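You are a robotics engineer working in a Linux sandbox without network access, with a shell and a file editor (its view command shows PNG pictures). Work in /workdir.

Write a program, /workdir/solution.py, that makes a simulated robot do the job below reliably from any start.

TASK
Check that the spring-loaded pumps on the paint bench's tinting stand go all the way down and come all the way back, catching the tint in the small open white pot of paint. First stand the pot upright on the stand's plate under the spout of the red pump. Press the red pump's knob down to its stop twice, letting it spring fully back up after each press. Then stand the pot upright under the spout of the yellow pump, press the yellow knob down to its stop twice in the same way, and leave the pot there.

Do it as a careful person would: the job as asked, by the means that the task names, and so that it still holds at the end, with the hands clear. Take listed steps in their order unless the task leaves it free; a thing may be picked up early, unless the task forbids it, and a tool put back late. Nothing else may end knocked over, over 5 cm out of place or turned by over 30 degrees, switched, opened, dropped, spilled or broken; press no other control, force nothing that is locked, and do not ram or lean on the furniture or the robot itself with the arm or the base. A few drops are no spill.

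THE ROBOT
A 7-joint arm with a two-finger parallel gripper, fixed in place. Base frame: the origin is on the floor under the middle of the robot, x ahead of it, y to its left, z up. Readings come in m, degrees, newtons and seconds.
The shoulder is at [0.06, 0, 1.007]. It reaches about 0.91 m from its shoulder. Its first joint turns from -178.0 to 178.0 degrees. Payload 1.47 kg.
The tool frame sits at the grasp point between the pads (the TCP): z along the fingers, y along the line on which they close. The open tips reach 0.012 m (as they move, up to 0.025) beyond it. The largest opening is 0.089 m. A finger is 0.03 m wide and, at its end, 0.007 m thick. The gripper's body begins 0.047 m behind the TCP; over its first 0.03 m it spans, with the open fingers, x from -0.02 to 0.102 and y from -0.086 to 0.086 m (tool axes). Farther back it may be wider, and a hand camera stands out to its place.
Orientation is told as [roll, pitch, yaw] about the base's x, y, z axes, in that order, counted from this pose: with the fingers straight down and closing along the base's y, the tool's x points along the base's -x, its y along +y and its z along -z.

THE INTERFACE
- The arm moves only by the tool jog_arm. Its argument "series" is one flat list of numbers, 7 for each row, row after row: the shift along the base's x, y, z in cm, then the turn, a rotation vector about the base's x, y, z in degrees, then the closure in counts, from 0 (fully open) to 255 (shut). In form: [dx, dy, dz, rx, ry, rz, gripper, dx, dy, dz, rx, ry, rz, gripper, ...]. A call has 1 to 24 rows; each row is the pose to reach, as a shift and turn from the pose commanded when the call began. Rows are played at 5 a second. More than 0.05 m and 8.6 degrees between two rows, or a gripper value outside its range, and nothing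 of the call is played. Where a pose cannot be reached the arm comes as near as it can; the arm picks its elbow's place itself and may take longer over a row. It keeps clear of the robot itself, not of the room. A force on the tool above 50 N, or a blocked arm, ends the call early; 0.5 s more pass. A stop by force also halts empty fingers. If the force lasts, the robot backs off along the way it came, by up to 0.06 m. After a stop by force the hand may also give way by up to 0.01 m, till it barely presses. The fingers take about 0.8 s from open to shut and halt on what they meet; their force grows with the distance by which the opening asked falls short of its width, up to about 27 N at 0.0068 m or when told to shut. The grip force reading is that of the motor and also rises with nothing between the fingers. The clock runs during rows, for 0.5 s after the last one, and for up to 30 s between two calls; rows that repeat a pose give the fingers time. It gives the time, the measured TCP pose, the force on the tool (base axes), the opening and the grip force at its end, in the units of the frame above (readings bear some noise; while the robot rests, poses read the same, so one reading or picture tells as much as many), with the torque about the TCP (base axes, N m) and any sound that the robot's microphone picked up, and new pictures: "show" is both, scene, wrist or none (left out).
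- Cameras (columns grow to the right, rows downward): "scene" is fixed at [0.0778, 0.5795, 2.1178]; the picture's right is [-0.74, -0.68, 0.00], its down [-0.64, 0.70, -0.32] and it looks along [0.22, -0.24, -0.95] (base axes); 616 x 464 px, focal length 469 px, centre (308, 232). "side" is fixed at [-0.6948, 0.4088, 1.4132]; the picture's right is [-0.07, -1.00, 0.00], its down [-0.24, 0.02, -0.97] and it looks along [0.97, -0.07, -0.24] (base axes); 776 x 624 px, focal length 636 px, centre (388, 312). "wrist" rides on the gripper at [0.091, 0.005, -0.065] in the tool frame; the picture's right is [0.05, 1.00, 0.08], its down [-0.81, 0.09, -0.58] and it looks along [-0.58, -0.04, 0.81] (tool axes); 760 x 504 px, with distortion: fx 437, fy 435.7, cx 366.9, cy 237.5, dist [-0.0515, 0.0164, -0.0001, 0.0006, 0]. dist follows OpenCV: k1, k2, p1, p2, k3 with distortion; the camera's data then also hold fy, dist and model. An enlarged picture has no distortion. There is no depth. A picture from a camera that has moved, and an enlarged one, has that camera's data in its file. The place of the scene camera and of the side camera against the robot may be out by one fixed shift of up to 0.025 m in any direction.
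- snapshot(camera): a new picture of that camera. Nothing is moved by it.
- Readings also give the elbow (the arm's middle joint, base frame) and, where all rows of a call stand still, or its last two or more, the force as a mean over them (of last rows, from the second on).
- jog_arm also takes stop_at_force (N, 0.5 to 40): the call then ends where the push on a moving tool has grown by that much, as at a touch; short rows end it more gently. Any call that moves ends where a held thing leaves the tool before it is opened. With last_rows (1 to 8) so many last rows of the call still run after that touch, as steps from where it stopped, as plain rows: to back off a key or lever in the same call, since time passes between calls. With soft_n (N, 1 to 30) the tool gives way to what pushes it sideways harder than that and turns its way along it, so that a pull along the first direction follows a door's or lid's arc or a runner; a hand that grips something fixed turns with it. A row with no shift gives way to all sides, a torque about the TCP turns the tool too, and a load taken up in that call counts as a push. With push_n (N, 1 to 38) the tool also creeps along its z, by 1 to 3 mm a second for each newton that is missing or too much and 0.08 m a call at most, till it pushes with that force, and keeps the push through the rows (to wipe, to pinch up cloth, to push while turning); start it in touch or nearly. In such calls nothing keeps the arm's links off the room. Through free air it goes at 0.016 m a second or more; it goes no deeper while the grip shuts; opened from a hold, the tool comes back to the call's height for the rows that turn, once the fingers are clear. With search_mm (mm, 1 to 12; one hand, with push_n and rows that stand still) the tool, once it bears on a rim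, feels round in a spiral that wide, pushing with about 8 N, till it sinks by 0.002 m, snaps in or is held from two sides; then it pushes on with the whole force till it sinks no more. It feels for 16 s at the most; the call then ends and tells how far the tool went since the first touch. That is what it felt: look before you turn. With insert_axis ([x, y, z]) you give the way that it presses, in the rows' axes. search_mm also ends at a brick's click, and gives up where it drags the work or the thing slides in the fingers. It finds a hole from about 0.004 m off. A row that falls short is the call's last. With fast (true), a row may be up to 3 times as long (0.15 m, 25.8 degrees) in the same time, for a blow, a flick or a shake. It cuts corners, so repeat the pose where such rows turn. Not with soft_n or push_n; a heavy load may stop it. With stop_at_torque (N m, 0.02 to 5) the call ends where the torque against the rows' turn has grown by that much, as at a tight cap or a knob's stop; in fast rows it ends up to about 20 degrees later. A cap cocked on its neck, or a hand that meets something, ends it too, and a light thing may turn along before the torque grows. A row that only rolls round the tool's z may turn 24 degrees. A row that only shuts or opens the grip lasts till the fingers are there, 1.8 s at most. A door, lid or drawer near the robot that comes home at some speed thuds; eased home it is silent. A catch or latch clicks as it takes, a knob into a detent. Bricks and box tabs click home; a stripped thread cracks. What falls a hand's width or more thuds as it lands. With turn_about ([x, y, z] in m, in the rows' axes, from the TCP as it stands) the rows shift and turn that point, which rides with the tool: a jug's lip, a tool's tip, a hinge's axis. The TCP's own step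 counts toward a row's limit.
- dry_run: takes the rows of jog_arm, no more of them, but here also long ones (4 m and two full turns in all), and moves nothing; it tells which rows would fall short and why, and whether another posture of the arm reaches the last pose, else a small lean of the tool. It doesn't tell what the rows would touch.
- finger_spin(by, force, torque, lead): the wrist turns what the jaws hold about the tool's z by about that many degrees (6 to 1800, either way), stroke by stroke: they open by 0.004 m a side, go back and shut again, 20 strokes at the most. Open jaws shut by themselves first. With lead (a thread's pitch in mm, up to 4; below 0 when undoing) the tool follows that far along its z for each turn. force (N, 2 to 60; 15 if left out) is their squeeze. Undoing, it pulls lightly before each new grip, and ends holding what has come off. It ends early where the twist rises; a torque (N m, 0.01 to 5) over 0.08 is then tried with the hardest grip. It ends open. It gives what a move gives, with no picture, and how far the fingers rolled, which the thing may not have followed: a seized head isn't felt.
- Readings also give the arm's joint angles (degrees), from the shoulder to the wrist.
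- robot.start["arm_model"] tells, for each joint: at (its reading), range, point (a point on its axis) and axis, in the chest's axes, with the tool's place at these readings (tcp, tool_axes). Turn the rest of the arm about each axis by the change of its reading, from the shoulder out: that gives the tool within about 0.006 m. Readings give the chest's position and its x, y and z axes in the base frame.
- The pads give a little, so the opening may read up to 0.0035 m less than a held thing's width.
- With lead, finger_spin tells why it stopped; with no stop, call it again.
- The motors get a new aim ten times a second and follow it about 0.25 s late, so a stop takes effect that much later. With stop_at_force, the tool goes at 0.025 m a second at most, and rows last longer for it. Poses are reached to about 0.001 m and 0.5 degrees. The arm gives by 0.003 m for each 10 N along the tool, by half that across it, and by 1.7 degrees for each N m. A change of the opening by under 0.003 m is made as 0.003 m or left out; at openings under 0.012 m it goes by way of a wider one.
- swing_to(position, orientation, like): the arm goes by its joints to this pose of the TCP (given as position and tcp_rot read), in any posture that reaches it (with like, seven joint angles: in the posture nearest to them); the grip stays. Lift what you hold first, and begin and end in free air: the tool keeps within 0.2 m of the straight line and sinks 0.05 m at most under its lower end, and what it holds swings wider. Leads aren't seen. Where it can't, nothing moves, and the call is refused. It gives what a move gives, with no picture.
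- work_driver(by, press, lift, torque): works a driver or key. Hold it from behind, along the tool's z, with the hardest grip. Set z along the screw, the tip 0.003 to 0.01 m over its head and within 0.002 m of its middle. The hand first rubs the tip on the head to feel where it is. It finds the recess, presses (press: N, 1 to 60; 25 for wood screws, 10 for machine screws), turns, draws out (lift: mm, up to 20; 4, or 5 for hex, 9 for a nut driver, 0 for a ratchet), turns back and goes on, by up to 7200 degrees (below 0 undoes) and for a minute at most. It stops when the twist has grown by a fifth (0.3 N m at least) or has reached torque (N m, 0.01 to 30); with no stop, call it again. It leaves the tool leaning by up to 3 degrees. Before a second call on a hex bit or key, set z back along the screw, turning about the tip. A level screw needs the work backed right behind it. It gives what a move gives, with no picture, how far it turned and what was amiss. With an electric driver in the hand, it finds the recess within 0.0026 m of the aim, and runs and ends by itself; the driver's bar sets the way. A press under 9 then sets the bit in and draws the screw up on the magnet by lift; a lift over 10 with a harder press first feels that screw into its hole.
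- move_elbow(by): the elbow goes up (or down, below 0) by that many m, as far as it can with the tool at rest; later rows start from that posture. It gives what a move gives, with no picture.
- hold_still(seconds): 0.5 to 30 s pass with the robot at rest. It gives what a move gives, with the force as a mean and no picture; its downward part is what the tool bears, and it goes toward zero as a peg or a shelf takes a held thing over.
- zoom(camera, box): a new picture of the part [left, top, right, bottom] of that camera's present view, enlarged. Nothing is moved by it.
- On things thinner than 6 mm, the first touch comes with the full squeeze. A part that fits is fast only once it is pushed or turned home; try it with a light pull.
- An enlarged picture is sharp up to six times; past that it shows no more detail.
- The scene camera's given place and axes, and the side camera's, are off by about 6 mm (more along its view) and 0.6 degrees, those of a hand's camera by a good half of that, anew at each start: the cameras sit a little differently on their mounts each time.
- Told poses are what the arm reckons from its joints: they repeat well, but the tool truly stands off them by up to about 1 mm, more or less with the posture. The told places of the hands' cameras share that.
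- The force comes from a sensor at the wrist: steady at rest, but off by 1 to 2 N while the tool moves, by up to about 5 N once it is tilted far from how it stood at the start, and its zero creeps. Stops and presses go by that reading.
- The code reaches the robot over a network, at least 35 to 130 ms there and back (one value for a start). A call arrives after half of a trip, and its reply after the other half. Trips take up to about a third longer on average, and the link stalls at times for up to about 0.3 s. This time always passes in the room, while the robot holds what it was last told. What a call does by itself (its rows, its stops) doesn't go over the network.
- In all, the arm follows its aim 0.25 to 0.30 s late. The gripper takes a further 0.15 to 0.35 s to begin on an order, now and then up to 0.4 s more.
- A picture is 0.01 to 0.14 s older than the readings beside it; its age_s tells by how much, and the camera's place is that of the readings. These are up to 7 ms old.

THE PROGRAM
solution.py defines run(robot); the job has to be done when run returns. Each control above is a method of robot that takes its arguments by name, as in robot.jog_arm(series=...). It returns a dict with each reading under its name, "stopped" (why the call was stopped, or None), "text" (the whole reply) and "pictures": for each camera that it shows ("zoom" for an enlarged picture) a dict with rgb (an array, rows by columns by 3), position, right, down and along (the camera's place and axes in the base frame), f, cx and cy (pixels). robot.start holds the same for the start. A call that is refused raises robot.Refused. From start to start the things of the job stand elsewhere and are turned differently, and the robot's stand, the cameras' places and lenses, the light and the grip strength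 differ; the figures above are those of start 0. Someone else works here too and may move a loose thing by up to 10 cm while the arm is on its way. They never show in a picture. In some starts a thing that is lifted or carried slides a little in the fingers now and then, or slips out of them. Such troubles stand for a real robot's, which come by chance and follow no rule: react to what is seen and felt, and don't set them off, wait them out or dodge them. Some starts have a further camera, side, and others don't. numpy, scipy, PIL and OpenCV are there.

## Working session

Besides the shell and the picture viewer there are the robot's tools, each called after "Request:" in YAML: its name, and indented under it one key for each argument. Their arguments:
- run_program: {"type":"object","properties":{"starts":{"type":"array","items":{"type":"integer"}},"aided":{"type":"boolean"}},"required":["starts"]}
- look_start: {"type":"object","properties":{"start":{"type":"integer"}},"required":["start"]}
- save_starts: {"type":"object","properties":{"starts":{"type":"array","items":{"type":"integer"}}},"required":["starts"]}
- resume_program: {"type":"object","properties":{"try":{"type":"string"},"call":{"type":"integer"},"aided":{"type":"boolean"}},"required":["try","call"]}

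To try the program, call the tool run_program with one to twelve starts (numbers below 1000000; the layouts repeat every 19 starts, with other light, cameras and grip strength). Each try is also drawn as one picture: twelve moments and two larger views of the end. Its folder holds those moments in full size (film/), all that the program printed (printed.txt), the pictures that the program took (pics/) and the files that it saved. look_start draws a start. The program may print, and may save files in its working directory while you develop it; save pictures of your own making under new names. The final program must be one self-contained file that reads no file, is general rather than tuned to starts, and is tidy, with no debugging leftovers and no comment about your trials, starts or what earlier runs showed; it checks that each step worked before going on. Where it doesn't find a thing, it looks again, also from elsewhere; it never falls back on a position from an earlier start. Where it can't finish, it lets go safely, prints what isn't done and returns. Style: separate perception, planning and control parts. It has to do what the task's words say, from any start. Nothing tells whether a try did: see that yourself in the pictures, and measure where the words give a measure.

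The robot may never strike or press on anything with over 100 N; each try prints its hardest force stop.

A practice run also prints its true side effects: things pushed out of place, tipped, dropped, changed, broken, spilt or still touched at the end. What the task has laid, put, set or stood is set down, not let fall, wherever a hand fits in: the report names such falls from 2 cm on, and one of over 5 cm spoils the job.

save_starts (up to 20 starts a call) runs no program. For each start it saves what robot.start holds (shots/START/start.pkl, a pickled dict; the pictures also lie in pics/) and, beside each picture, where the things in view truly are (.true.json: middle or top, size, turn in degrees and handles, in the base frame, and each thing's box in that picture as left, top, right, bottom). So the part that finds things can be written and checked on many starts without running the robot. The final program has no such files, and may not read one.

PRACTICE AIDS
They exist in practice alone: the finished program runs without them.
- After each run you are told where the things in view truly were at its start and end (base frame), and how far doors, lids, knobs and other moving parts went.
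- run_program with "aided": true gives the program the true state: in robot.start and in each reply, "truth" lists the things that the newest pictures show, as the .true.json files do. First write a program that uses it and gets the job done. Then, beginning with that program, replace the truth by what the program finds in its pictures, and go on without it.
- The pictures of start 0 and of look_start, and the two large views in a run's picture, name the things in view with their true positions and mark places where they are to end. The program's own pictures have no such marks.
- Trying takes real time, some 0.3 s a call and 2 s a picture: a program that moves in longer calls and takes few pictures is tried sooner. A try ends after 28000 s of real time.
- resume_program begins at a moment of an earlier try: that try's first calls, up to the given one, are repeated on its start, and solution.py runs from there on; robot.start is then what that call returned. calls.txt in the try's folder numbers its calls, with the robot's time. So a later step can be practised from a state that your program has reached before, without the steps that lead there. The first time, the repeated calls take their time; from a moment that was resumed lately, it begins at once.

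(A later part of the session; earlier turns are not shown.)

Request:
run_program:
  starts: [710658,952928,80468,319508,148718,618798,949437,561591,589940,813248,474593,984003]

```text
start 710658: the program ran to its end; ended at 402 s after 239 calls; force stops 0; side effects: none; picture: runs/021_start710658/film.png
truly, at the start (base frame, m): tinting pot middle [0.5, 0.063, 0.919], turned -136.0 degrees; red tint stand top [0.489, -0.254, 0.889], turned -128.0 degrees; red tint pump middle [0.577, -0.323, 1.179], slid to -0.0 (shut 0.0, open 0.013); yellow tint stand top [0.383, -0.387, 0.889], turned -128.0 degrees; yellow tint pump middle [0.472, -0.457, 1.179], slid to -0.0 (shut 0.0, open 0.013)
truly, at the end (base frame, m): tinting pot middle [0.384, -0.389, 0.934], turned 159.0 degrees; red tint stand top [0.489, -0.254, 0.889], turned -128.0 degrees; red tint pump middle [0.577, -0.323, 1.179], slid to -0.0 (shut 0.0, open 0.013); yellow tint stand top [0.383, -0.387, 0.889], turned -128.0 degrees; yellow tint pump middle [0.472, -0.457, 1.179], slid to -0.0 (shut 0.0, open 0.013); black tint pump middle [0.366, -0.59, 1.179], slid to -0.0 (shut 0.0, open 0.013)
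truly, parts that move: red tint pump slides from 0 (shut) to 13 (open) mm: -0 at the start, -0 to 13 on the way, -0 at the end; yellow tint pump slides from 0 (shut) to 13 (open) mm: -0 at the start, -0 to 13 on the way, -0 at the end; black tint pump slides from 0 (shut) to 13 (open) mm: -0 at the start, -0 to -0 on the way, -0 at the end
Done: both pumps went down to their stops and came back twice.

start 952928: the program ran to its end; ended at 373 s after 225 calls; force stops 0; side effects: none; picture: runs/021_start952928/film.png
truly, at the start (base frame, m): tinting pot middle [0.13, 0.518, 0.917], turned -151.0 degrees; red tint stand top [0.305, 0.422, 0.887], turned -42.0 degrees; red tint pump middle [0.381, 0.506, 1.177], slid to -0.0 (shut 0.0, open 0.013); yellow tint stand top [0.432, 0.308, 0.887], turned -42.0 degrees; yellow tint pump middle [0.507, 0.392, 1.177], slid to -0.0 (shut 0.0, open 0.013); black tint pump middle [0.633, 0.278, 1.177], slid to -0.0 (shut 0.0, open 0.013)
truly, at the end (base frame, m): tinting pot middle [0.433, 0.306, 0.932], turned 167.0 degrees; red tint stand top [0.305, 0.422, 0.887], turned -42.0 degrees; red tint pump middle [0.381, 0.506, 1.177], slid to -0.0 (shut 0.0, open 0.013); yellow tint stand top [0.432, 0.308, 0.887], turned -42.0 degrees; yellow tint pump middle [0.507, 0.392, 1.177], slid to -0.0 (shut 0.0, open 0.013); black tint pump middle [0.633, 0.278, 1.177], slid to -0.0 (shut 0.0, open 0.013)
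truly, parts that move: red tint pump slides from 0 (shut) to 13 (open) mm: -0 at the start, -0 to 13 on the way, -0 at the end; yellow tint pump slides from 0 (shut) to 13 (open) mm: -0 at the start, -0 to 13 on the way, -0 at the end; black tint pump slides from 0 (shut) to 13 (open) mm: -0 at the start, -0 to -0 on the way, -0 at the end
Done: both pumps went down to their stops and came back twice.

start 80468: the program ran to its end; ended at 449 s after 281 calls; force stops 0; side effects: none; picture: runs/021_start80468/film.png
truly, at the start (base frame, m): tinting pot middle [0.61, -0.326, 0.923], turned 131.0 degrees; red tint stand top [0.377, -0.396, 0.893], turned -140.0 degrees; red tint pump middle [0.449, -0.483, 1.183], slid to -0.0 (shut 0.0, open 0.013); yellow tint stand top [0.247, -0.505, 0.893], turned -140.0 degrees; yellow tint pump middle [0.319, -0.592, 1.183], slid to -0.0 (shut 0.0, open 0.013)
truly, at the end (base frame, m): tinting pot middle [0.245, -0.506, 0.938], turned 85.0 degrees; red tint stand top [0.377, -0.396, 0.893], turned -140.0 degrees; red tint pump middle [0.449, -0.483, 1.183], slid to -0.0 (shut 0.0, open 0.013); yellow tint stand top [0.247, -0.505, 0.893], turned -140.0 degrees; yellow tint pump middle [0.319, -0.592, 1.183], slid to -0.0 (shut 0.0, open 0.013); black tint pump middle [0.188, -0.701, 1.183], slid to -0.0 (shut 0.0, open 0.013)
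truly, parts that move: red tint pump slides from 0 (shut) to 13 (open) mm: -0 at the start, -0 to 13 on the way, -0 at the end; yellow tint pump slides from 0 (shut) to 13 (open) mm: -0 at the start, -0 to 13 on the way, -0 at the end; black tint pump slides from 0 (shut) to 13 (open) mm: -0 at the start, -0 to -0 on the way, -0 at the end
Done: both pumps went down to their stops and came back twice.

start 319508: the program ran to its end; ended at 362 s after 211 calls; force stops 0; side effects: none; picture: runs/021_start319508/film.png
truly, at the start (base frame, m): tinting pot middle [0.458, -0.078, 0.92], turned -28.0 degrees; red tint stand top [0.468, -0.245, 0.89], turned -130.0 degrees; red tint pump middle [0.555, -0.317, 1.18], slid to -0.0 (shut 0.0, open 0.013); yellow tint stand top [0.36, -0.376, 0.89], turned -130.0 degrees; yellow tint pump middle [0.446, -0.448, 1.18], slid to -0.0 (shut 0.0, open 0.013)
truly, at the end (base frame, m): tinting pot middle [0.36, -0.381, 0.935], turned -78.0 degrees; red tint stand top [0.468, -0.245, 0.89], turned -130.0 degrees; red tint pump middle [0.555, -0.317, 1.18], slid to -0.0 (shut 0.0, open 0.013); yellow tint stand top [0.36, -0.376, 0.89], turned -130.0 degrees; yellow tint pump middle [0.446, -0.448, 1.18], slid to -0.0 (shut 0.0, open 0.013); black tint pump middle [0.338, -0.579, 1.18], slid to -0.0 (shut 0.0, open 0.013)
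truly, parts that move: red tint pump slides from 0 (shut) to 13 (open) mm: -0 at the start, -0 to 13 on the way, -0 at the end; yellow tint pump slides from 0 (shut) to 13 (open) mm: -0 at the start, -0 to 13 on the way, -0 at the end; black tint pump slides from 0 (shut) to 13 (open) mm: -0 at the start, -0 to -0 on the way, -0 at the end
Done: both pumps went down to their stops and came back twice.

start 148718: the program ran to its end; ended at 411 s after 241 calls; force stops 0; side effects: none; picture: runs/021_start148718/film.png
truly, at the start (base frame, m): tinting pot middle [0.588, -0.065, 0.923], turned 156.0 degrees; red tint stand top [0.367, -0.364, 0.892], turned -142.0 degrees; red tint pump middle [0.437, -0.452, 1.183], slid to -0.0 (shut 0.0, open 0.013); yellow tint stand top [0.234, -0.469, 0.892], turned -142.0 degrees; yellow tint pump middle [0.304, -0.557, 1.183], slid to -0.0 (shut 0.0, open 0.013)
truly, at the end (base frame, m): tinting pot middle [0.233, -0.473, 0.938], turned 86.0 degrees; red tint stand top [0.367, -0.364, 0.892], turned -142.0 degrees; red tint pump middle [0.437, -0.452, 1.183], slid to -0.0 (shut 0.0, open 0.013); yellow tint stand top [0.234, -0.469, 0.892], turned -142.0 degrees; yellow tint pump middle [0.304, -0.557, 1.183], slid to -0.0 (shut 0.0, open 0.013); black tint pump middle [0.17, -0.663, 1.183], slid to -0.0 (shut 0.0, open 0.013)
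truly, parts that move: red tint pump slides from 0 (shut) to 13 (open) mm: -0 at the start, -0 to 13 on the way, -0 at the end; yellow tint pump slides from 0 (shut) to 13 (open) mm: -0 at the start, -0 to 13 on the way, -0 at the end; black tint pump slides from 0 (shut) to 13 (open) mm: -0 at the start, -0 to -0 on the way, -0 at the end
Done: both pumps went down to their stops and came back twice.

start 618798: the program ran to its end; ended at 386 s after 230 calls; force stops 0; side effects: none; picture: runs/021_start618798/film.png
truly, at the start (base frame, m): tinting pot middle [0.391, 0.36, 0.927], turned -128.0 degrees; red tint stand top [0.523, 0.028, 0.896], turned -92.0 degrees; red tint pump middle [0.635, 0.024, 1.187], slid to -0.0 (shut 0.0, open 0.013); yellow tint stand top [0.516, -0.142, 0.896], turned -92.0 degrees; yellow tint pump middle [0.629, -0.146, 1.187], slid to -0.0 (shut 0.0, open 0.013); black tint pump middle [0.623, -0.316, 1.187], slid to -0.0 (shut 0.0, open 0.013)
truly, at the end (base frame, m): tinting pot middle [0.515, -0.142, 0.942], turned 164.0 degrees; red tint stand top [0.523, 0.028, 0.896], turned -92.0 degrees; red tint pump middle [0.635, 0.024, 1.187], slid to -0.0 (shut 0.0, open 0.013); yellow tint stand top [0.516, -0.142, 0.896], turned -92.0 degrees; yellow tint pump middle [0.629, -0.146, 1.187], slid to -0.0 (shut 0.0, open 0.013); black tint pump middle [0.623, -0.316, 1.187], slid to -0.0 (shut 0.0, open 0.013)
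truly, parts that move: red tint pump slides from 0 (shut) to 13 (open) mm: -0 at the start, -0 to 13 on the way, -0 at the end; yellow tint pump slides from 0 (shut) to 13 (open) mm: -0 at the start, -0 to 13 on the way, -0 at the end; black tint pump slides from 0 (shut) to 13 (open) mm: -0 at the start, -0 to -0 on the way, -0 at the end
Done: both pumps went down to their stops and came back twice.

start 949437: the program ran to its end; ended at 428 s after 243 calls; force stops 0; side effects: none; picture: runs/021_start949437/film.png
truly, at the start (base frame, m): tinting pot middle [0.406, 0.492, 0.935], turned 104.0 degrees; red tint stand top [0.526, 0.06, 0.905], turned -96.0 degrees; red tint pump middle [0.637, 0.048, 1.195], slid to -0.0 (shut 0.0, open 0.013); yellow tint stand top [0.508, -0.109, 0.905], turned -96.0 degrees; yellow tint pump middle [0.62, -0.121, 1.195], slid to -0.0 (shut 0.0, open 0.013); black tint pump middle [0.602, -0.29, 1.195], slid to -0.0 (shut 0.0, open 0.013)
truly, at the end (base frame, m): tinting pot middle [0.506, -0.108, 0.95], turned 30.0 degrees; red tint stand top [0.526, 0.06, 0.905], turned -96.0 degrees; red tint pump middle [0.637, 0.048, 1.195], slid to -0.0 (shut 0.0, open 0.013); yellow tint stand top [0.508, -0.109, 0.905], turned -96.0 degrees; yellow tint pump middle [0.62, -0.121, 1.195], slid to -0.0 (shut 0.0, open 0.013); black tint pump middle [0.602, -0.29, 1.195], slid to -0.0 (shut 0.0, open 0.013)
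truly, parts that move: red tint pump slides from 0 (shut) to 13 (open) mm: -0 at the start, -0 to 13 on the way, -0 at the end; yellow tint pump slides from 0 (shut) to 13 (open) mm: -0 at the start, -0 to 13 on the way, -0 at the end; black tint pump slides from 0 (shut) to 13 (open) mm: -0 at the start, -0 to -0 on the way, -0 at the end; counting scale article dial turns from 0 (shut) to 120 (open) degrees: 0 at the start, 0 to 0 on the way, 0 at the end
Done: both pumps went down to their stops and came back twice.

start 561591: the program ran to its end; ended at 375 s after 228 calls; force stops 0; side effects: none; picture: runs/021_start561591/film.png
truly, at the start (base frame, m): tinting pot middle [0.571, -0.149, 0.92], turned 62.0 degrees; red tint stand top [0.412, -0.335, 0.89], turned -135.0 degrees; red tint pump middle [0.491, -0.415, 1.18], slid to -0.0 (shut 0.0, open 0.013); yellow tint stand top [0.291, -0.455, 0.89], turned -135.0 degrees; yellow tint pump middle [0.371, -0.535, 1.18], slid to -0.0 (shut 0.0, open 0.013)
truly, at the end (base frame, m): tinting pot middle [0.289, -0.454, 0.935], turned 11.0 degrees; red tint stand top [0.412, -0.335, 0.89], turned -135.0 degrees; red tint pump middle [0.491, -0.415, 1.18], slid to -0.0 (shut 0.0, open 0.013); yellow tint stand top [0.291, -0.455, 0.89], turned -135.0 degrees; yellow tint pump middle [0.371, -0.535, 1.18], slid to -0.0 (shut 0.0, open 0.013); black tint pump middle [0.25, -0.655, 1.18], slid to -0.0 (shut 0.0, open 0.013)
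truly, parts that move: red tint pump slides from 0 (shut) to 13 (open) mm: -0 at the start, -0 to 13 on the way, -0 at the end; yellow tint pump slides from 0 (shut) to 13 (open) mm: -0 at the start, -0 to 13 on the way, -0 at the end; black tint pump slides from 0 (shut) to 13 (open) mm: -0 at the start, -0 to -0 on the way, -0 at the end
Done: both pumps went down to their stops and came back twice.

start 589940: the program ran to its end; ended at 388 s after 261 calls; force stops 0; side effects: none; picture: runs/021_start589940/film.png
truly, at the start (base frame, m): tinting pot middle [0.453, -0.121, 0.93], turned 134.0 degrees; red tint stand top [0.474, -0.337, 0.9], turned -136.0 degrees; red tint pump middle [0.552, -0.418, 1.19], slid to -0.0 (shut 0.0, open 0.013); yellow tint stand top [0.351, -0.454, 0.9], turned -136.0 degrees; yellow tint pump middle [0.429, -0.536, 1.19], slid to -0.0 (shut 0.0, open 0.013)
truly, at the end (base frame, m): tinting pot middle [0.35, -0.454, 0.945], turned 90.0 degrees; red tint stand top [0.474, -0.337, 0.9], turned -136.0 degrees; red tint pump middle [0.552, -0.418, 1.19], slid to -0.0 (shut 0.0, open 0.013); yellow tint stand top [0.351, -0.454, 0.9], turned -136.0 degrees; yellow tint pump middle [0.429, -0.536, 1.19], slid to -0.0 (shut 0.0, open 0.013); black tint pump middle [0.305, -0.653, 1.19], slid to -0.0 (shut 0.0, open 0.013)
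truly, parts that move: red tint pump slides from 0 (shut) to 13 (open) mm: -0 at the start, -0 to 13 on the way, -0 at the end; yellow tint pump slides from 0 (shut) to 13 (open) mm: -0 at the start, -0 to 13 on the way, -0 at the end; black tint pump slides from 0 (shut) to 13 (open) mm: -0 at the start, -0 to -0 on the way, -0 at the end
Done: both pumps went down to their stops and came back twice.

start 813248: the program ran to its end; ended at 360 s after 239 calls; force stops 0; side effects: none; picture: runs/021_start813248/film.png
truly, at the start (base frame, m): tinting pot middle [0.361, -0.258, 0.92], turned -104.0 degrees; red tint stand top [0.414, -0.399, 0.89], turned -139.0 degrees; red tint pump middle [0.488, -0.483, 1.18], slid to -0.0 (shut 0.0, open 0.013); yellow tint stand top [0.286, -0.511, 0.89], turned -139.0 degrees; yellow tint pump middle [0.36, -0.595, 1.18], slid to -0.0 (shut 0.0, open 0.013)
truly, at the end (base frame, m): tinting pot middle [0.284, -0.511, 0.935], turned -130.0 degrees; red tint stand top [0.414, -0.399, 0.89], turned -139.0 degrees; red tint pump middle [0.488, -0.483, 1.18], slid to -0.0 (shut 0.0, open 0.013); yellow tint stand top [0.286, -0.511, 0.89], turned -139.0 degrees; yellow tint pump middle [0.36, -0.595, 1.18], slid to -0.0 (shut 0.0, open 0.013); black tint pump middle [0.232, -0.707, 1.18], slid to -0.0 (shut 0.0, open 0.013)
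truly, parts that move: red tint pump slides from 0 (shut) to 13 (open) mm: -0 at the start, -0 to 13 on the way, -0 at the end; yellow tint pump slides from 0 (shut) to 13 (open) mm: -0 at the start, -0 to 13 on the way, -0 at the end; black tint pump slides from 0 (shut) to 13 (open) mm: -0 at the start, -0 to -0 on the way, -0 at the end
Done: both pumps went down to their stops and came back twice.

start 474593: the program ran to its end; ended at 404 s after 232 calls; force stops 0; side effects: none; picture: runs/021_start474593/film.png
truly, at the start (base frame, m): tinting pot middle [0.497, -0.208, 0.917], turned 179.0 degrees; red tint stand top [0.358, -0.352, 0.887], turned -139.0 degrees; red tint pump middle [0.432, -0.436, 1.177], slid to -0.0 (shut 0.0, open 0.013); yellow tint stand top [0.23, -0.464, 0.887], turned -139.0 degrees; yellow tint pump middle [0.304, -0.548, 1.177], slid to -0.0 (shut 0.0, open 0.013)
truly, at the end (base frame, m): tinting pot middle [0.228, -0.464, 0.932], turned 136.0 degrees; red tint stand top [0.358, -0.352, 0.887], turned -139.0 degrees; red tint pump middle [0.432, -0.436, 1.177], slid to -0.0 (shut 0.0, open 0.013); yellow tint stand top [0.23, -0.464, 0.887], turned -139.0 degrees; yellow tint pump middle [0.304, -0.548, 1.177], slid to -0.0 (shut 0.0, open 0.013); black tint pump middle [0.176, -0.66, 1.177], slid to -0.0 (shut 0.0, open 0.013)
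truly, parts that move: red tint pump slides from 0 (shut) to 13 (open) mm: -0 at the start, -0 to 13 on the way, -0 at the end; yellow tint pump slides from 0 (shut) to 13 (open) mm: -0 at the start, -0 to 13 on the way, -0 at the end; black tint pump slides from 0 (shut) to 13 (open) mm: -0 at the start, -0 to -0 on the way, -0 at the end
Done: both pumps went down to their stops and came back twice.

start 984003: the program ran to its end; ended at 434 s after 247 calls; force stops 0; side effects: none; picture: runs/021_start984003/film.png
truly, at the start (base frame, m): tinting pot middle [0.172, 0.323, 0.918], turned 177.0 degrees; red tint stand top [0.328, 0.374, 0.888], turned -48.0 degrees; red tint pump middle [0.412, 0.449, 1.178], slid to -0.0 (shut 0.0, open 0.013); yellow tint stand top [0.441, 0.247, 0.888], turned -48.0 degrees; yellow tint pump middle [0.525, 0.322, 1.178], slid to -0.0 (shut 0.0, open 0.013); black tint pump middle [0.638, 0.195, 1.178], slid to -0.0 (shut 0.0, open 0.013)
truly, at the end (base frame, m): tinting pot middle [0.44, 0.245, 0.933], turned 129.0 degrees; red tint stand top [0.328, 0.374, 0.888], turned -48.0 degrees; red tint pump middle [0.412, 0.449, 1.178], slid to -0.0 (shut 0.0, open 0.013); yellow tint stand top [0.441, 0.247, 0.888], turned -48.0 degrees; yellow tint pump middle [0.525, 0.322, 1.178], slid to -0.0 (shut 0.0, open 0.013); black tint pump middle [0.638, 0.195, 1.178], slid to -0.0 (shut 0.0, open 0.013)
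truly, parts that move: red tint pump slides from 0 (shut) to 13 (open) mm: -0 at the start, -0 to 13 on the way, -0 at the end; yellow tint pump slides from 0 (shut) to 13 (open) mm: -0 at the start, -0 to 13 on the way, -0 at the end; black tint pump slides from 0 (shut) to 13 (open) mm: -0 at the start, -0 to -0 on the way, -0 at the end
The pot does not hang as it was gripped: setting it down to grip it anew.
Done: both pumps went down to their stops and came back twice.
```

View /workdir/runs/021_start984003/film.png

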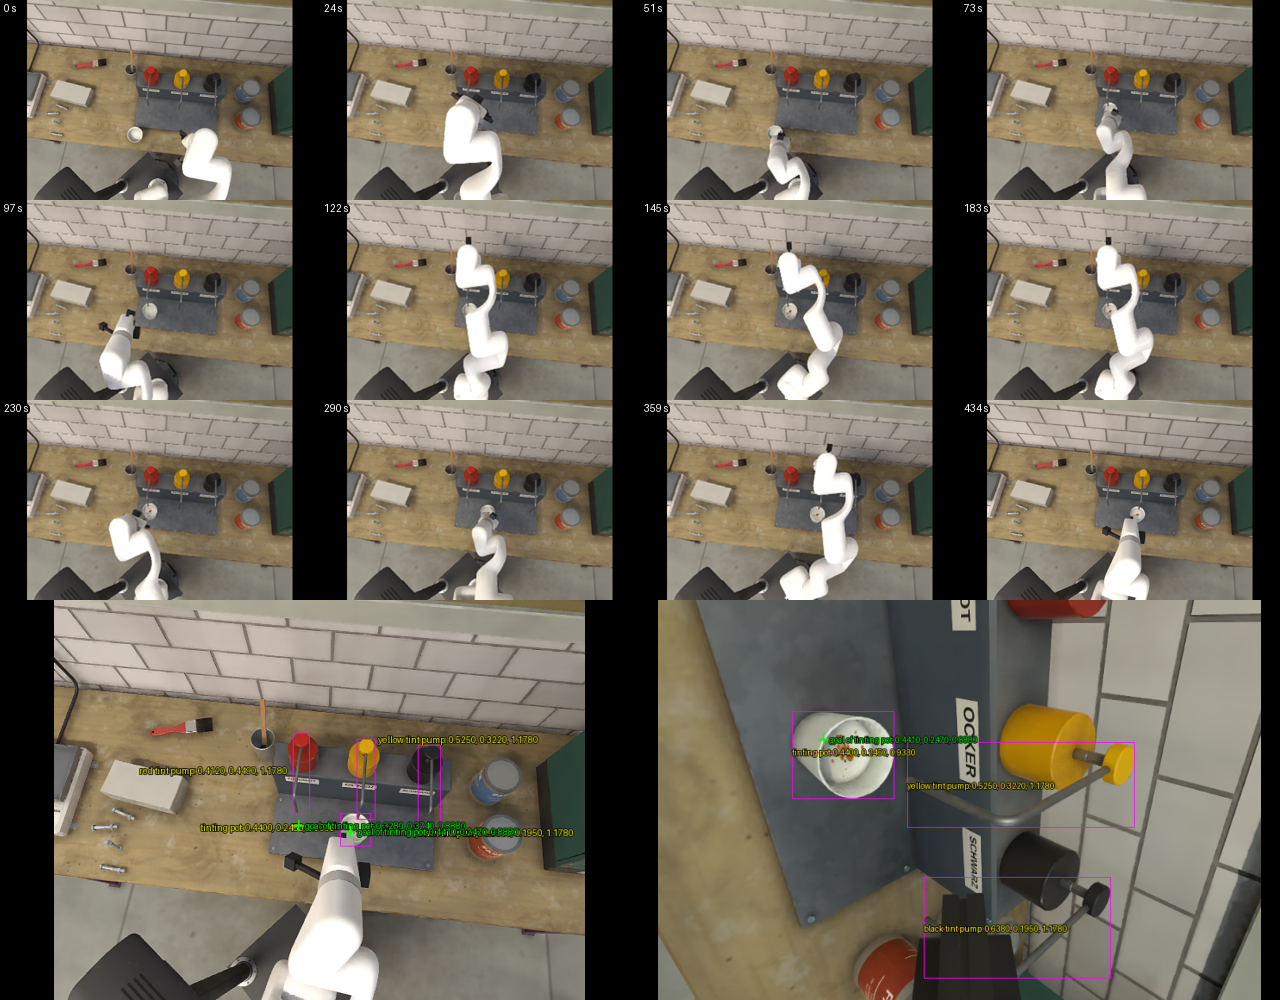

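```bash
cd /workdir && ls runs/021_start984003 runs/021_start984003/pics | head -90; tail -5 runs/021_start984003/calls.txt | cut -c1-300
```

```text
runs/021_start984003:
calls.txt
film
film.png
pics
printed.txt
solution.py

runs/021_start984003/pics:
000_scene.json
000_scene.png
000_side.json
000_side.png
000_wrist.json
000_wrist.png
005_wrist.json
005_wrist.png
009_wrist.json
009_wrist.png
013_wrist.json
013_wrist.png
017_wrist.json
017_wrist.png
022_wrist.json
022_wrist.png
025_wrist.json
025_wrist.png
032_wrist.json
032_wrist.png
035_wrist.json
035_wrist.png
038_wrist.json
038_wrist.png
040_wrist.json
040_wrist.png
043_wrist.json
043_wrist.png
046_wrist.json
046_wrist.png
048_wrist.json
048_wrist.png
061_wrist.json
061_wrist.png
065_wrist.json
065_wrist.png
123_wrist.json
123_wrist.png
158_wrist.json
158_wrist.png
163_wrist.json
163_wrist.png
167_wrist.json
167_wrist.png
173_wrist.json
173_wrist.png
175_wrist.json
175_wrist.png
183_wrist.json
183_wrist.png
186_wrist.json
186_wrist.png
192_wrist.json
192_wrist.png
194_wrist.json
194_wrist.png
196_wrist.json
196_wrist.png
199_wrist.json
199_wrist.png
201_wrist.json
201_wrist.png
203_wrist.json
203_wrist.png
214_wrist.json
214_wrist.png
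217_wrist.json
217_wrist.png
249_wrist.json
249_wrist.png
289_wrist.json
289_wrist.png
243 426.7 s move_elbow
244 428.1 s jog_arm
245 428.1 s dry_run
246 432.7 s jog_arm
247 434.1 s jog_arm
```

```bash
cd /workdir && cat > dev/count.py <<'E'
import sys,glob,re,json,numpy as np
from PIL import Image
ims=[]
for d in sorted(sum([glob.glob(f'/workdir/runs/{a}*') for a in sys.argv[1:]],[])):
    s=''.join({'jog_arm':'j','move_elbow':'E','dry_run':'d','swing_to':'S'}.get(l.split()[3],'?') for l in open(d+'/calls.txt') if re.match(r'\d',l))
    # a press: a long run of jogs that ends in or follows an elbow move
    segs=[g for g in re.split('d+',s) if len(g)>12]
    print(d[14:],[(len(g),'E' in g) for g in segs],'swings',s.count('S'))
    ims.append(Image.open(sorted(glob.glob(d+'/pics/*_wrist.png'))[-1]).resize((380,252)))
W=Image.new('RGB',(380*4,252*((len(ims)+3)//4)))
for i,m in enumerate(ims): W.paste(m,(380*(i%4),252*(i//4)))
W.save('/workdir/dev/a.png')
E
python dev/count.py 021 | sed 's/, True)/P/g; s/, False)/c/g; s/(//g'
python - <<'E'
import random
random.seed(77)
print([(n,n%19) for n in (263334,118783,609383,37199,487291,540777)])
for L in (0,0,2,3,7,15):
    n=random.randrange(1000,50000)*19+L; print(n,n%19)
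E
```

```text
021_start148718 [40c, 24P, 25P, 28c, 26P, 24P] swings 0
021_start319508 [26c, 25P, 21P, 28c, 21P, 23P] swings 0
021_start474593 [28c, 25P, 27P, 28c, 24P, 34P] swings 0
021_start561591 [30c, 22P, 26P, 28c, 21P, 21P] swings 0
021_start589940 [28c, 27P, 30P, 28c, 23P, 22P] swings 0
021_start618798 [38c, 23P, 23P, 28c, 28P, 23P] swings 0
021_start710658 [34c, 25P, 29P, 28c, 20P, 24P] swings 0
021_start80468 [38c, 36P, 39P, 28c, 25P, 25P] swings 0
021_start813248 [24c, 20P, 21P, 28c, 24P, 24P] swings 0
021_start949437 [44c, 26P, 26P, 28c, 26P, 26P] swings 0
021_start952928 [28c, 22P, 24P, 28c, 28P, 28P] swings 0
021_start984003 [26c, 42P, 25P, 14c, 24c, 24P, 32P] swings 0
[(263334, 13), (118783, 14), (609383, 15), (37199, 16), (487291, 17), (540777, 18)]
333678 0
424802 0
264691 2
318443 3
259471 7
162275 15
```

View /workdir/dev/a.png

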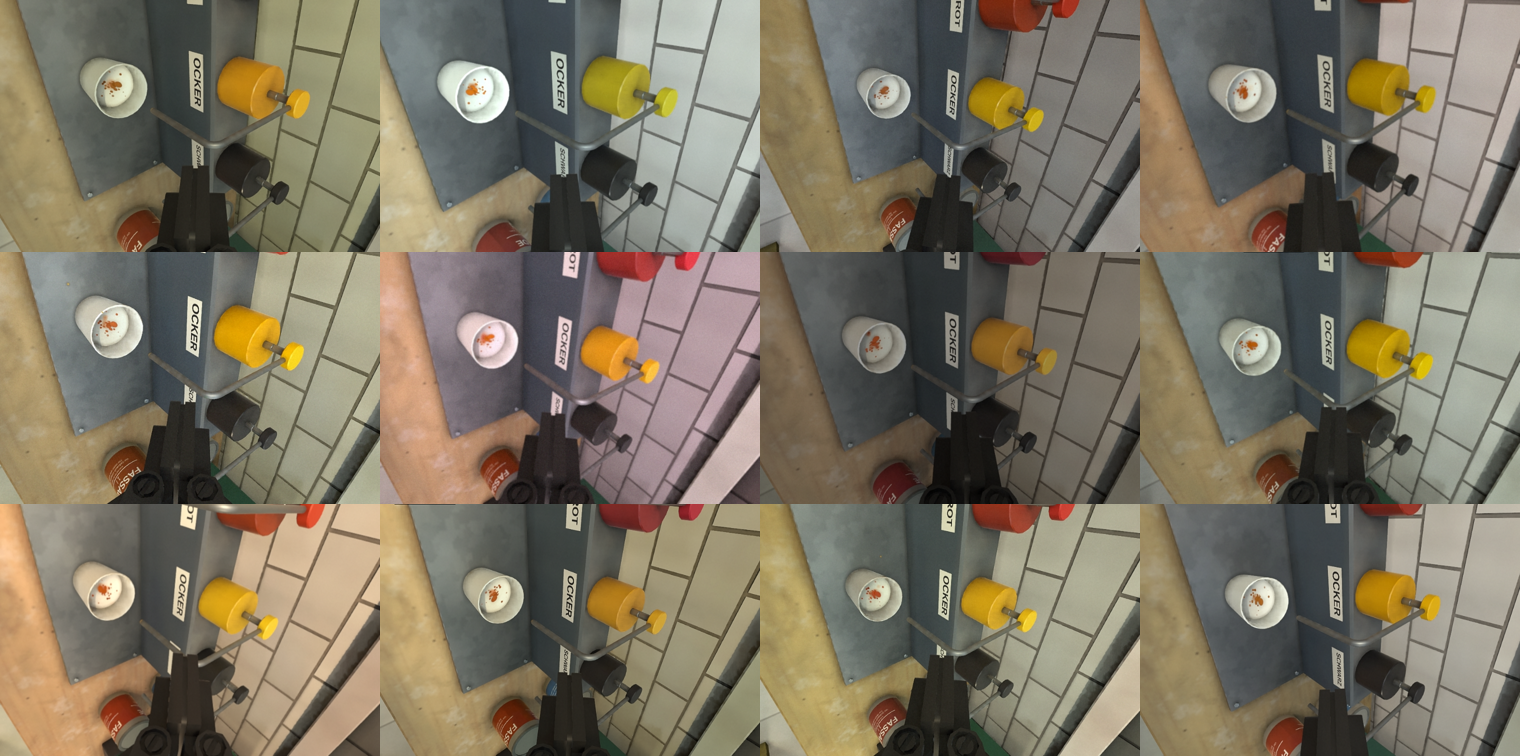

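Request:
run_program:
  starts: [263334,118783,609383,37199,487291,540777,333678,424802,264691,318443,259471,162275]

```text
start 263334: the program ran to its end; ended at 398 s after 258 calls; force stops 0; side effects: none; picture: runs/022_start263334/film.png
truly, at the start (base frame, m): tinting pot middle [0.655, -0.099, 0.924], turned 17.0 degrees; red tint stand top [0.444, -0.352, 0.894], turned -134.0 degrees; red tint pump middle [0.525, -0.43, 1.184], slid to -0.0 (shut 0.0, open 0.013); yellow tint stand top [0.326, -0.474, 0.894], turned -134.0 degrees; yellow tint pump middle [0.407, -0.553, 1.184], slid to -0.0 (shut 0.0, open 0.013)
truly, at the end (base frame, m): tinting pot middle [0.324, -0.471, 0.939], turned -41.0 degrees; red tint stand top [0.444, -0.352, 0.894], turned -134.0 degrees; red tint pump middle [0.525, -0.43, 1.184], slid to -0.0 (shut 0.0, open 0.013); yellow tint stand top [0.326, -0.474, 0.894], turned -134.0 degrees; yellow tint pump middle [0.407, -0.553, 1.184], slid to -0.0 (shut 0.0, open 0.013); black tint pump middle [0.289, -0.675, 1.184], slid to -0.0 (shut 0.0, open 0.013)
truly, parts that move: red tint pump slides from 0 (shut) to 13 (open) mm: -0 at the start, -0 to 13 on the way, -0 at the end; yellow tint pump slides from 0 (shut) to 13 (open) mm: -0 at the start, -0 to 13 on the way, -0 at the end; black tint pump slides from 0 (shut) to 13 (open) mm: -0 at the start, -0 to -0 on the way, -0 at the end
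Done: both pumps went down to their stops and came back twice.

start 118783: the program ran to its end; ended at 396 s after 252 calls; force stops 0; side effects: none; picture: runs/022_start118783/film.png
truly, at the start (base frame, m): tinting pot middle [0.373, -0.193, 0.931], turned 158.0 degrees; red tint stand top [0.451, -0.317, 0.901], turned -136.0 degrees; red tint pump middle [0.529, -0.398, 1.191], slid to -0.0 (shut 0.0, open 0.013); yellow tint stand top [0.329, -0.435, 0.901], turned -136.0 degrees; yellow tint pump middle [0.407, -0.516, 1.191], slid to -0.0 (shut 0.0, open 0.013)
truly, at the end (base frame, m): tinting pot middle [0.328, -0.434, 0.946], turned 132.0 degrees; red tint stand top [0.451, -0.317, 0.901], turned -136.0 degrees; red tint pump middle [0.529, -0.398, 1.191], slid to -0.0 (shut 0.0, open 0.013); yellow tint stand top [0.329, -0.435, 0.901], turned -136.0 degrees; yellow tint pump middle [0.407, -0.516, 1.191], slid to -0.0 (shut 0.0, open 0.013); black tint pump middle [0.285, -0.634, 1.191], slid to -0.0 (shut 0.0, open 0.013)
truly, parts that move: red tint pump slides from 0 (shut) to 13 (open) mm: -0 at the start, -0 to 13 on the way, -0 at the end; yellow tint pump slides from 0 (shut) to 13 (open) mm: -0 at the start, -0 to 13 on the way, -0 at the end; black tint pump slides from 0 (shut) to 13 (open) mm: -0 at the start, -0 to -0 on the way, -0 at the end
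Done: both pumps went down to their stops and came back twice.

start 609383: the program ran to its end; ended at 402 s after 238 calls; force stops 0; side effects: none; picture: runs/022_start609383/film.png
truly, at the start (base frame, m): tinting pot middle [0.417, 0.302, 0.929], turned 171.0 degrees; red tint stand top [0.522, -0.032, 0.899], turned -96.0 degrees; red tint pump middle [0.634, -0.044, 1.189], slid to -0.0 (shut 0.0, open 0.013); yellow tint stand top [0.504, -0.201, 0.899], turned -96.0 degrees; yellow tint pump middle [0.616, -0.213, 1.189], slid to -0.0 (shut 0.0, open 0.013); black tint pump middle [0.597, -0.382, 1.189], slid to -0.0 (shut 0.0, open 0.013)
truly, at the end (base frame, m): tinting pot middle [0.502, -0.205, 0.944], turned 100.0 degrees; red tint stand top [0.522, -0.032, 0.899], turned -96.0 degrees; red tint pump middle [0.634, -0.044, 1.189], slid to -0.0 (shut 0.0, open 0.013); yellow tint stand top [0.504, -0.201, 0.899], turned -96.0 degrees; yellow tint pump middle [0.616, -0.213, 1.189], slid to -0.0 (shut 0.0, open 0.013); black tint pump middle [0.597, -0.382, 1.189], slid to -0.0 (shut 0.0, open 0.013)
truly, parts that move: red tint pump slides from 0 (shut) to 13 (open) mm: -0 at the start, -0 to 13 on the way, -0 at the end; yellow tint pump slides from 0 (shut) to 13 (open) mm: -0 at the start, -0 to 13 on the way, -0 at the end; black tint pump slides from 0 (shut) to 13 (open) mm: -0 at the start, -0 to -0 on the way, -0 at the end
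Done: both pumps went down to their stops and came back twice.

start 37199: the program ran to its end; ended at 385 s after 257 calls; force stops 0; side effects: none; picture: runs/022_start37199/film.png
truly, at the start (base frame, m): tinting pot middle [0.614, -0.025, 0.92], turned -179.0 degrees; red tint stand top [0.498, -0.29, 0.89], turned -131.0 degrees; red tint pump middle [0.583, -0.364, 1.18], slid to -0.0 (shut 0.0, open 0.013); yellow tint stand top [0.386, -0.417, 0.89], turned -131.0 degrees; yellow tint pump middle [0.47, -0.492, 1.18], slid to -0.0 (shut 0.0, open 0.013)
truly, at the end (base frame, m): tinting pot middle [0.385, -0.419, 0.935], turned 130.0 degrees; red tint stand top [0.498, -0.29, 0.89], turned -131.0 degrees; red tint pump middle [0.583, -0.364, 1.18], slid to -0.0 (shut 0.0, open 0.013); yellow tint stand top [0.386, -0.417, 0.89], turned -131.0 degrees; yellow tint pump middle [0.47, -0.492, 1.18], slid to -0.0 (shut 0.0, open 0.013); black tint pump middle [0.358, -0.619, 1.18], slid to -0.0 (shut 0.0, open 0.013)
truly, parts that move: red tint pump slides from 0 (shut) to 13 (open) mm: -0 at the start, -0 to 13 on the way, -0 at the end; yellow tint pump slides from 0 (shut) to 13 (open) mm: -0 at the start, -0 to 13 on the way, -0 at the end; black tint pump slides from 0 (shut) to 13 (open) mm: -0 at the start, -0 to -0 on the way, -0 at the end
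Done: both pumps went down to their stops and came back twice.

start 487291: the program ran to its end; ended at 400 s after 252 calls; force stops 0; side effects: none; picture: runs/022_start487291/film.png
truly, at the start (base frame, m): tinting pot middle [0.541, -0.039, 0.918], turned -64.0 degrees; red tint stand top [0.474, -0.299, 0.888], turned -132.0 degrees; red tint pump middle [0.558, -0.373, 1.178], slid to -0.0 (shut 0.0, open 0.013); yellow tint stand top [0.361, -0.426, 0.888], turned -132.0 degrees; yellow tint pump middle [0.445, -0.5, 1.178], slid to -0.0 (shut 0.0, open 0.013)
truly, at the end (base frame, m): tinting pot middle [0.359, -0.426, 0.933], turned -112.0 degrees; red tint stand top [0.474, -0.299, 0.888], turned -132.0 degrees; red tint pump middle [0.558, -0.373, 1.178], slid to -0.0 (shut 0.0, open 0.013); yellow tint stand top [0.361, -0.426, 0.888], turned -132.0 degrees; yellow tint pump middle [0.445, -0.5, 1.178], slid to -0.0 (shut 0.0, open 0.013); black tint pump middle [0.333, -0.628, 1.178], slid to -0.0 (shut 0.0, open 0.013)
truly, parts that move: red tint pump slides from 0 (shut) to 13 (open) mm: -0 at the start, -0 to 13 on the way, -0 at the end; yellow tint pump slides from 0 (shut) to 13 (open) mm: -0 at the start, -0 to 13 on the way, -0 at the end; black tint pump slides from 0 (shut) to 13 (open) mm: -0 at the start, -0 to -0 on the way, -0 at the end
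Done: both pumps went down to their stops and came back twice.

start 540777: the program ran to its end; ended at 373 s after 239 calls; force stops 0; side effects: none; picture: runs/022_start540777/film.png
truly, at the start (base frame, m): tinting pot middle [0.562, -0.062, 0.92], turned 144.0 degrees; red tint stand top [0.467, -0.305, 0.89], turned -130.0 degrees; red tint pump middle [0.553, -0.377, 1.18], slid to -0.0 (shut 0.0, open 0.013); yellow tint stand top [0.358, -0.435, 0.89], turned -130.0 degrees; yellow tint pump middle [0.444, -0.507, 1.18], slid to -0.0 (shut 0.0, open 0.013)
truly, at the end (base frame, m): tinting pot middle [0.356, -0.436, 0.935], turned 94.0 degrees; red tint stand top [0.467, -0.305, 0.89], turned -130.0 degrees; red tint pump middle [0.553, -0.377, 1.18], slid to -0.0 (shut 0.0, open 0.013); yellow tint stand top [0.358, -0.435, 0.89], turned -130.0 degrees; yellow tint pump middle [0.444, -0.507, 1.18], slid to -0.0 (shut 0.0, open 0.013); black tint pump middle [0.335, -0.638, 1.18], slid to -0.0 (shut 0.0, open 0.013)
truly, parts that move: red tint pump slides from 0 (shut) to 13 (open) mm: -0 at the start, -0 to 13 on the way, -0 at the end; yellow tint pump slides from 0 (shut) to 13 (open) mm: -0 at the start, -0 to 13 on the way, -0 at the end; black tint pump slides from 0 (shut) to 13 (open) mm: -0 at the start, -0 to -0 on the way, -0 at the end
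Done: both pumps went down to their stops and came back twice.

start 333678: the program ran to its end; ended at 394 s after 236 calls; force stops 0; side effects: none; picture: runs/022_start333678/film.png
truly, at the start (base frame, m): tinting pot middle [0.033, 0.553, 0.927], turned -90.0 degrees; red tint stand top [0.321, 0.376, 0.897], turned -44.0 degrees; red tint pump middle [0.399, 0.457, 1.187], slid to -0.0 (shut 0.0, open 0.013); yellow tint stand top [0.443, 0.258, 0.897], turned -44.0 degrees; yellow tint pump middle [0.521, 0.339, 1.187], slid to -0.0 (shut 0.0, open 0.013); black tint pump middle [0.643, 0.221, 1.187], slid to -0.0 (shut 0.0, open 0.013)
truly, at the end (base frame, m): tinting pot middle [0.442, 0.257, 0.942], turned -148.0 degrees; red tint stand top [0.321, 0.376, 0.897], turned -44.0 degrees; red tint pump middle [0.399, 0.457, 1.187], slid to -0.0 (shut 0.0, open 0.013); yellow tint stand top [0.443, 0.258, 0.897], turned -44.0 degrees; yellow tint pump middle [0.521, 0.339, 1.187], slid to -0.0 (shut 0.0, open 0.013); black tint pump middle [0.643, 0.221, 1.187], slid to -0.0 (shut 0.0, open 0.013)
truly, parts that move: red tint pump slides from 0 (shut) to 13 (open) mm: -0 at the start, -0 to 13 on the way, -0 at the end; yellow tint pump slides from 0 (shut) to 13 (open) mm: -0 at the start, -0 to 13 on the way, -0 at the end; black tint pump slides from 0 (shut) to 13 (open) mm: -0 at the start, -0 to -0 on the way, -0 at the end
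Done: both pumps went down to their stops and came back twice.

start 424802: the program ran to its end; ended at 391 s after 230 calls; force stops 0; side effects: none; picture: runs/022_start424802/film.png
truly, at the start (base frame, m): tinting pot middle [0.033, 0.553, 0.927], turned -90.0 degrees; red tint stand top [0.321, 0.376, 0.897], turned -44.0 degrees; red tint pump middle [0.399, 0.457, 1.187], slid to -0.0 (shut 0.0, open 0.013); yellow tint stand top [0.443, 0.258, 0.897], turned -44.0 degrees; yellow tint pump middle [0.521, 0.339, 1.187], slid to -0.0 (shut 0.0, open 0.013); black tint pump middle [0.643, 0.221, 1.187], slid to -0.0 (shut 0.0, open 0.013)
truly, at the end (base frame, m): tinting pot middle [0.449, 0.257, 0.942], turned -159.0 degrees; red tint stand top [0.321, 0.376, 0.897], turned -44.0 degrees; red tint pump middle [0.399, 0.457, 1.187], slid to -0.0 (shut 0.0, open 0.013); yellow tint stand top [0.443, 0.258, 0.897], turned -44.0 degrees; yellow tint pump middle [0.521, 0.339, 1.187], slid to -0.0 (shut 0.0, open 0.013); black tint pump middle [0.643, 0.221, 1.187], slid to -0.0 (shut 0.0, open 0.013)
truly, parts that move: red tint pump slides from 0 (shut) to 13 (open) mm: -0 at the start, -0 to 13 on the way, -0 at the end; yellow tint pump slides from 0 (shut) to 13 (open) mm: -0 at the start, -0 to 13 on the way, -0 at the end; black tint pump slides from 0 (shut) to 13 (open) mm: -0 at the start, -0 to -0 on the way, -0 at the end
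Done: both pumps went down to their stops and came back twice.

start 264691: the program ran to its end; ended at 395 s after 231 calls; force stops 0; side effects: none; picture: runs/022_start264691/film.png
truly, at the start (base frame, m): tinting pot middle [0.13, 0.518, 0.917], turned -151.0 degrees; red tint stand top [0.305, 0.422, 0.887], turned -42.0 degrees; red tint pump middle [0.381, 0.506, 1.177], slid to -0.0 (shut 0.0, open 0.013); yellow tint stand top [0.432, 0.308, 0.887], turned -42.0 degrees; yellow tint pump middle [0.507, 0.392, 1.177], slid to -0.0 (shut 0.0, open 0.013); black tint pump middle [0.633, 0.278, 1.177], slid to -0.0 (shut 0.0, open 0.013)
truly, at the end (base frame, m): tinting pot middle [0.431, 0.306, 0.932], turned 166.0 degrees; red tint stand top [0.305, 0.422, 0.887], turned -42.0 degrees; red tint pump middle [0.381, 0.506, 1.177], slid to -0.0 (shut 0.0, open 0.013); yellow tint stand top [0.432, 0.308, 0.887], turned -42.0 degrees; yellow tint pump middle [0.507, 0.392, 1.177], slid to -0.0 (shut 0.0, open 0.013); black tint pump middle [0.633, 0.278, 1.177], slid to -0.0 (shut 0.0, open 0.013)
truly, parts that move: red tint pump slides from 0 (shut) to 13 (open) mm: -0 at the start, -0 to 13 on the way, -0 at the end; yellow tint pump slides from 0 (shut) to 13 (open) mm: -0 at the start, -0 to 13 on the way, -0 at the end; black tint pump slides from 0 (shut) to 13 (open) mm: -0 at the start, -0 to -0 on the way, -0 at the end
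Done: both pumps went down to their stops and came back twice.

start 318443: the program ran to its end; ended at 393 s after 246 calls; force stops 0; side effects: none; picture: runs/022_start318443/film.png
truly, at the start (base frame, m): tinting pot middle [0.61, -0.326, 0.923], turned 131.0 degrees; red tint stand top [0.377, -0.396, 0.893], turned -140.0 degrees; red tint pump middle [0.449, -0.483, 1.183], slid to -0.0 (shut 0.0, open 0.013); yellow tint stand top [0.247, -0.505, 0.893], turned -140.0 degrees; yellow tint pump middle [0.319, -0.592, 1.183], slid to -0.0 (shut 0.0, open 0.013)
truly, at the end (base frame, m): tinting pot middle [0.246, -0.505, 0.938], turned 92.0 degrees; red tint stand top [0.377, -0.396, 0.893], turned -140.0 degrees; red tint pump middle [0.449, -0.483, 1.183], slid to -0.0 (shut 0.0, open 0.013); yellow tint stand top [0.247, -0.505, 0.893], turned -140.0 degrees; yellow tint pump middle [0.319, -0.592, 1.183], slid to -0.0 (shut 0.0, open 0.013); black tint pump middle [0.188, -0.701, 1.183], slid to -0.0 (shut 0.0, open 0.013)
truly, parts that move: red tint pump slides from 0 (shut) to 13 (open) mm: -0 at the start, -0 to 13 on the way, -0 at the end; yellow tint pump slides from 0 (shut) to 13 (open) mm: -0 at the start, -0 to 13 on the way, -0 at the end; black tint pump slides from 0 (shut) to 13 (open) mm: -0 at the start, -0 to -0 on the way, -0 at the end
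Done: both pumps went down to their stops and came back twice.

start 259471: the program ran to its end; ended at 399 s after 235 calls; force stops 0; side effects: none; picture: runs/022_start259471/film.png
truly, at the start (base frame, m): tinting pot middle [0.406, 0.492, 0.935], turned 104.0 degrees; red tint stand top [0.526, 0.06, 0.905], turned -96.0 degrees; red tint pump middle [0.637, 0.048, 1.195], slid to -0.0 (shut 0.0, open 0.013); yellow tint stand top [0.508, -0.109, 0.905], turned -96.0 degrees; yellow tint pump middle [0.62, -0.121, 1.195], slid to -0.0 (shut 0.0, open 0.013); black tint pump middle [0.602, -0.29, 1.195], slid to -0.0 (shut 0.0, open 0.013)
truly, at the end (base frame, m): tinting pot middle [0.506, -0.111, 0.95], turned 35.0 degrees; red tint stand top [0.526, 0.06, 0.905], turned -96.0 degrees; red tint pump middle [0.637, 0.048, 1.195], slid to -0.0 (shut 0.0, open 0.013); yellow tint stand top [0.508, -0.109, 0.905], turned -96.0 degrees; yellow tint pump middle [0.62, -0.121, 1.195], slid to -0.0 (shut 0.0, open 0.013); black tint pump middle [0.602, -0.29, 1.195], slid to -0.0 (shut 0.0, open 0.013)
truly, parts that move: red tint pump slides from 0 (shut) to 13 (open) mm: -0 at the start, -0 to 13 on the way, -0 at the end; yellow tint pump slides from 0 (shut) to 13 (open) mm: -0 at the start, -0 to 13 on the way, -0 at the end; black tint pump slides from 0 (shut) to 13 (open) mm: -0 at the start, -0 to -0 on the way, -0 at the end; counting scale article dial turns from 0 (shut) to 120 (open) degrees: 0 at the start, 0 to 0 on the way, 0 at the end
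Done: both pumps went down to their stops and came back twice.

start 162275: the program ran to its end; ended at 540 s after 310 calls; force stops 0; side effects: none; picture: runs/022_start162275/film.png
truly, at the start (base frame, m): tinting pot middle [0.417, 0.302, 0.929], turned 171.0 degrees; red tint stand top [0.522, -0.032, 0.899], turned -96.0 degrees; red tint pump middle [0.634, -0.044, 1.189], slid to -0.0 (shut 0.0, open 0.013); yellow tint stand top [0.504, -0.201, 0.899], turned -96.0 degrees; yellow tint pump middle [0.616, -0.213, 1.189], slid to -0.0 (shut 0.0, open 0.013); black tint pump middle [0.597, -0.382, 1.189], slid to -0.0 (shut 0.0, open 0.013)
truly, at the end (base frame, m): tinting pot middle [0.502, -0.2, 0.944], turned 123.0 degrees; red tint stand top [0.522, -0.032, 0.899], turned -96.0 degrees; red tint pump middle [0.634, -0.044, 1.189], slid to -0.0 (shut 0.0, open 0.013); yellow tint stand top [0.504, -0.201, 0.899], turned -96.0 degrees; yellow tint pump middle [0.616, -0.213, 1.189], slid to -0.0 (shut 0.0, open 0.013); black tint pump middle [0.597, -0.382, 1.189], slid to -0.0 (shut 0.0, open 0.013)
truly, parts that move: red tint pump slides from 0 (shut) to 13 (open) mm: -0 at the start, -0 to 13 on the way, -0 at the end; yellow tint pump slides from 0 (shut) to 13 (open) mm: -0 at the start, -0 to 13 on the way, -0 at the end; black tint pump slides from 0 (shut) to 13 (open) mm: -0 at the start, -0 to -0 on the way, -0 at the end
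The pot does not hang as it was gripped: setting it down to grip it anew.
The pot does not hang as it was gripped: setting it down to grip it anew.
The pot does not hang as it was gripped: setting it down to grip it anew.
The pot does not hang as it was gripped: setting it down to grip it anew.
Done: both pumps went down to their stops and came back twice.
```

```bash
cd /workdir; python dev/count.py 022 | sed 's/, True)/P/g; s/, False)/c/g; s/(//g'; python - <<'E'
import glob
from PIL import Image, ImageDraw
fs=sorted(glob.glob('/workdir/runs/022_start162275/pics/*_wrist.png'))[5:]
print(len(fs))
W=Image.new('RGB',(228*7,151*((len(fs)+6)//7)))
for i,f in enumerate(fs):
    m=Image.open(f).convert('RGB').resize((228,151)); ImageDraw.Draw(m).text((2,2),f[-13:-10],fill='cyan'); W.paste(m,(228*(i%7),151*(i//7)))
W.save('/workdir/dev/b.png')
E
```

```text
022_start118783 [24c, 23P, 24P, 28c, 27P, 35P] swings 0
022_start162275 [18c, 16c, 14c, 14c, 32c, 25P, 25P, 29c, 20P, 26P] swings 0
022_start259471 [44c, 23P, 25P, 28c, 24P, 24P] swings 0
022_start263334 [36c, 25P, 24P, 28c, 24P, 24P] swings 0
022_start264691 [28c, 25P, 29P, 28c, 23P, 31P] swings 0
022_start318443 [38c, 24P, 24P, 28c, 22P, 24P] swings 0
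022_start333678 [36c, 25P, 28P, 28c, 27P, 25P] swings 0
022_start37199 [34c, 28P, 28P, 28c, 22P, 26P] swings 0
022_start424802 [36c, 23P, 26P, 28c, 26P, 24P] swings 0
022_start487291 [32c, 25P, 25P, 29c, 28P, 25P] swings 0
022_start540777 [32c, 21P, 22P, 28c, 24P, 26P] swings 0
022_start609383 [38c, 22P, 25P, 28c, 25P, 27P] swings 0
45
```

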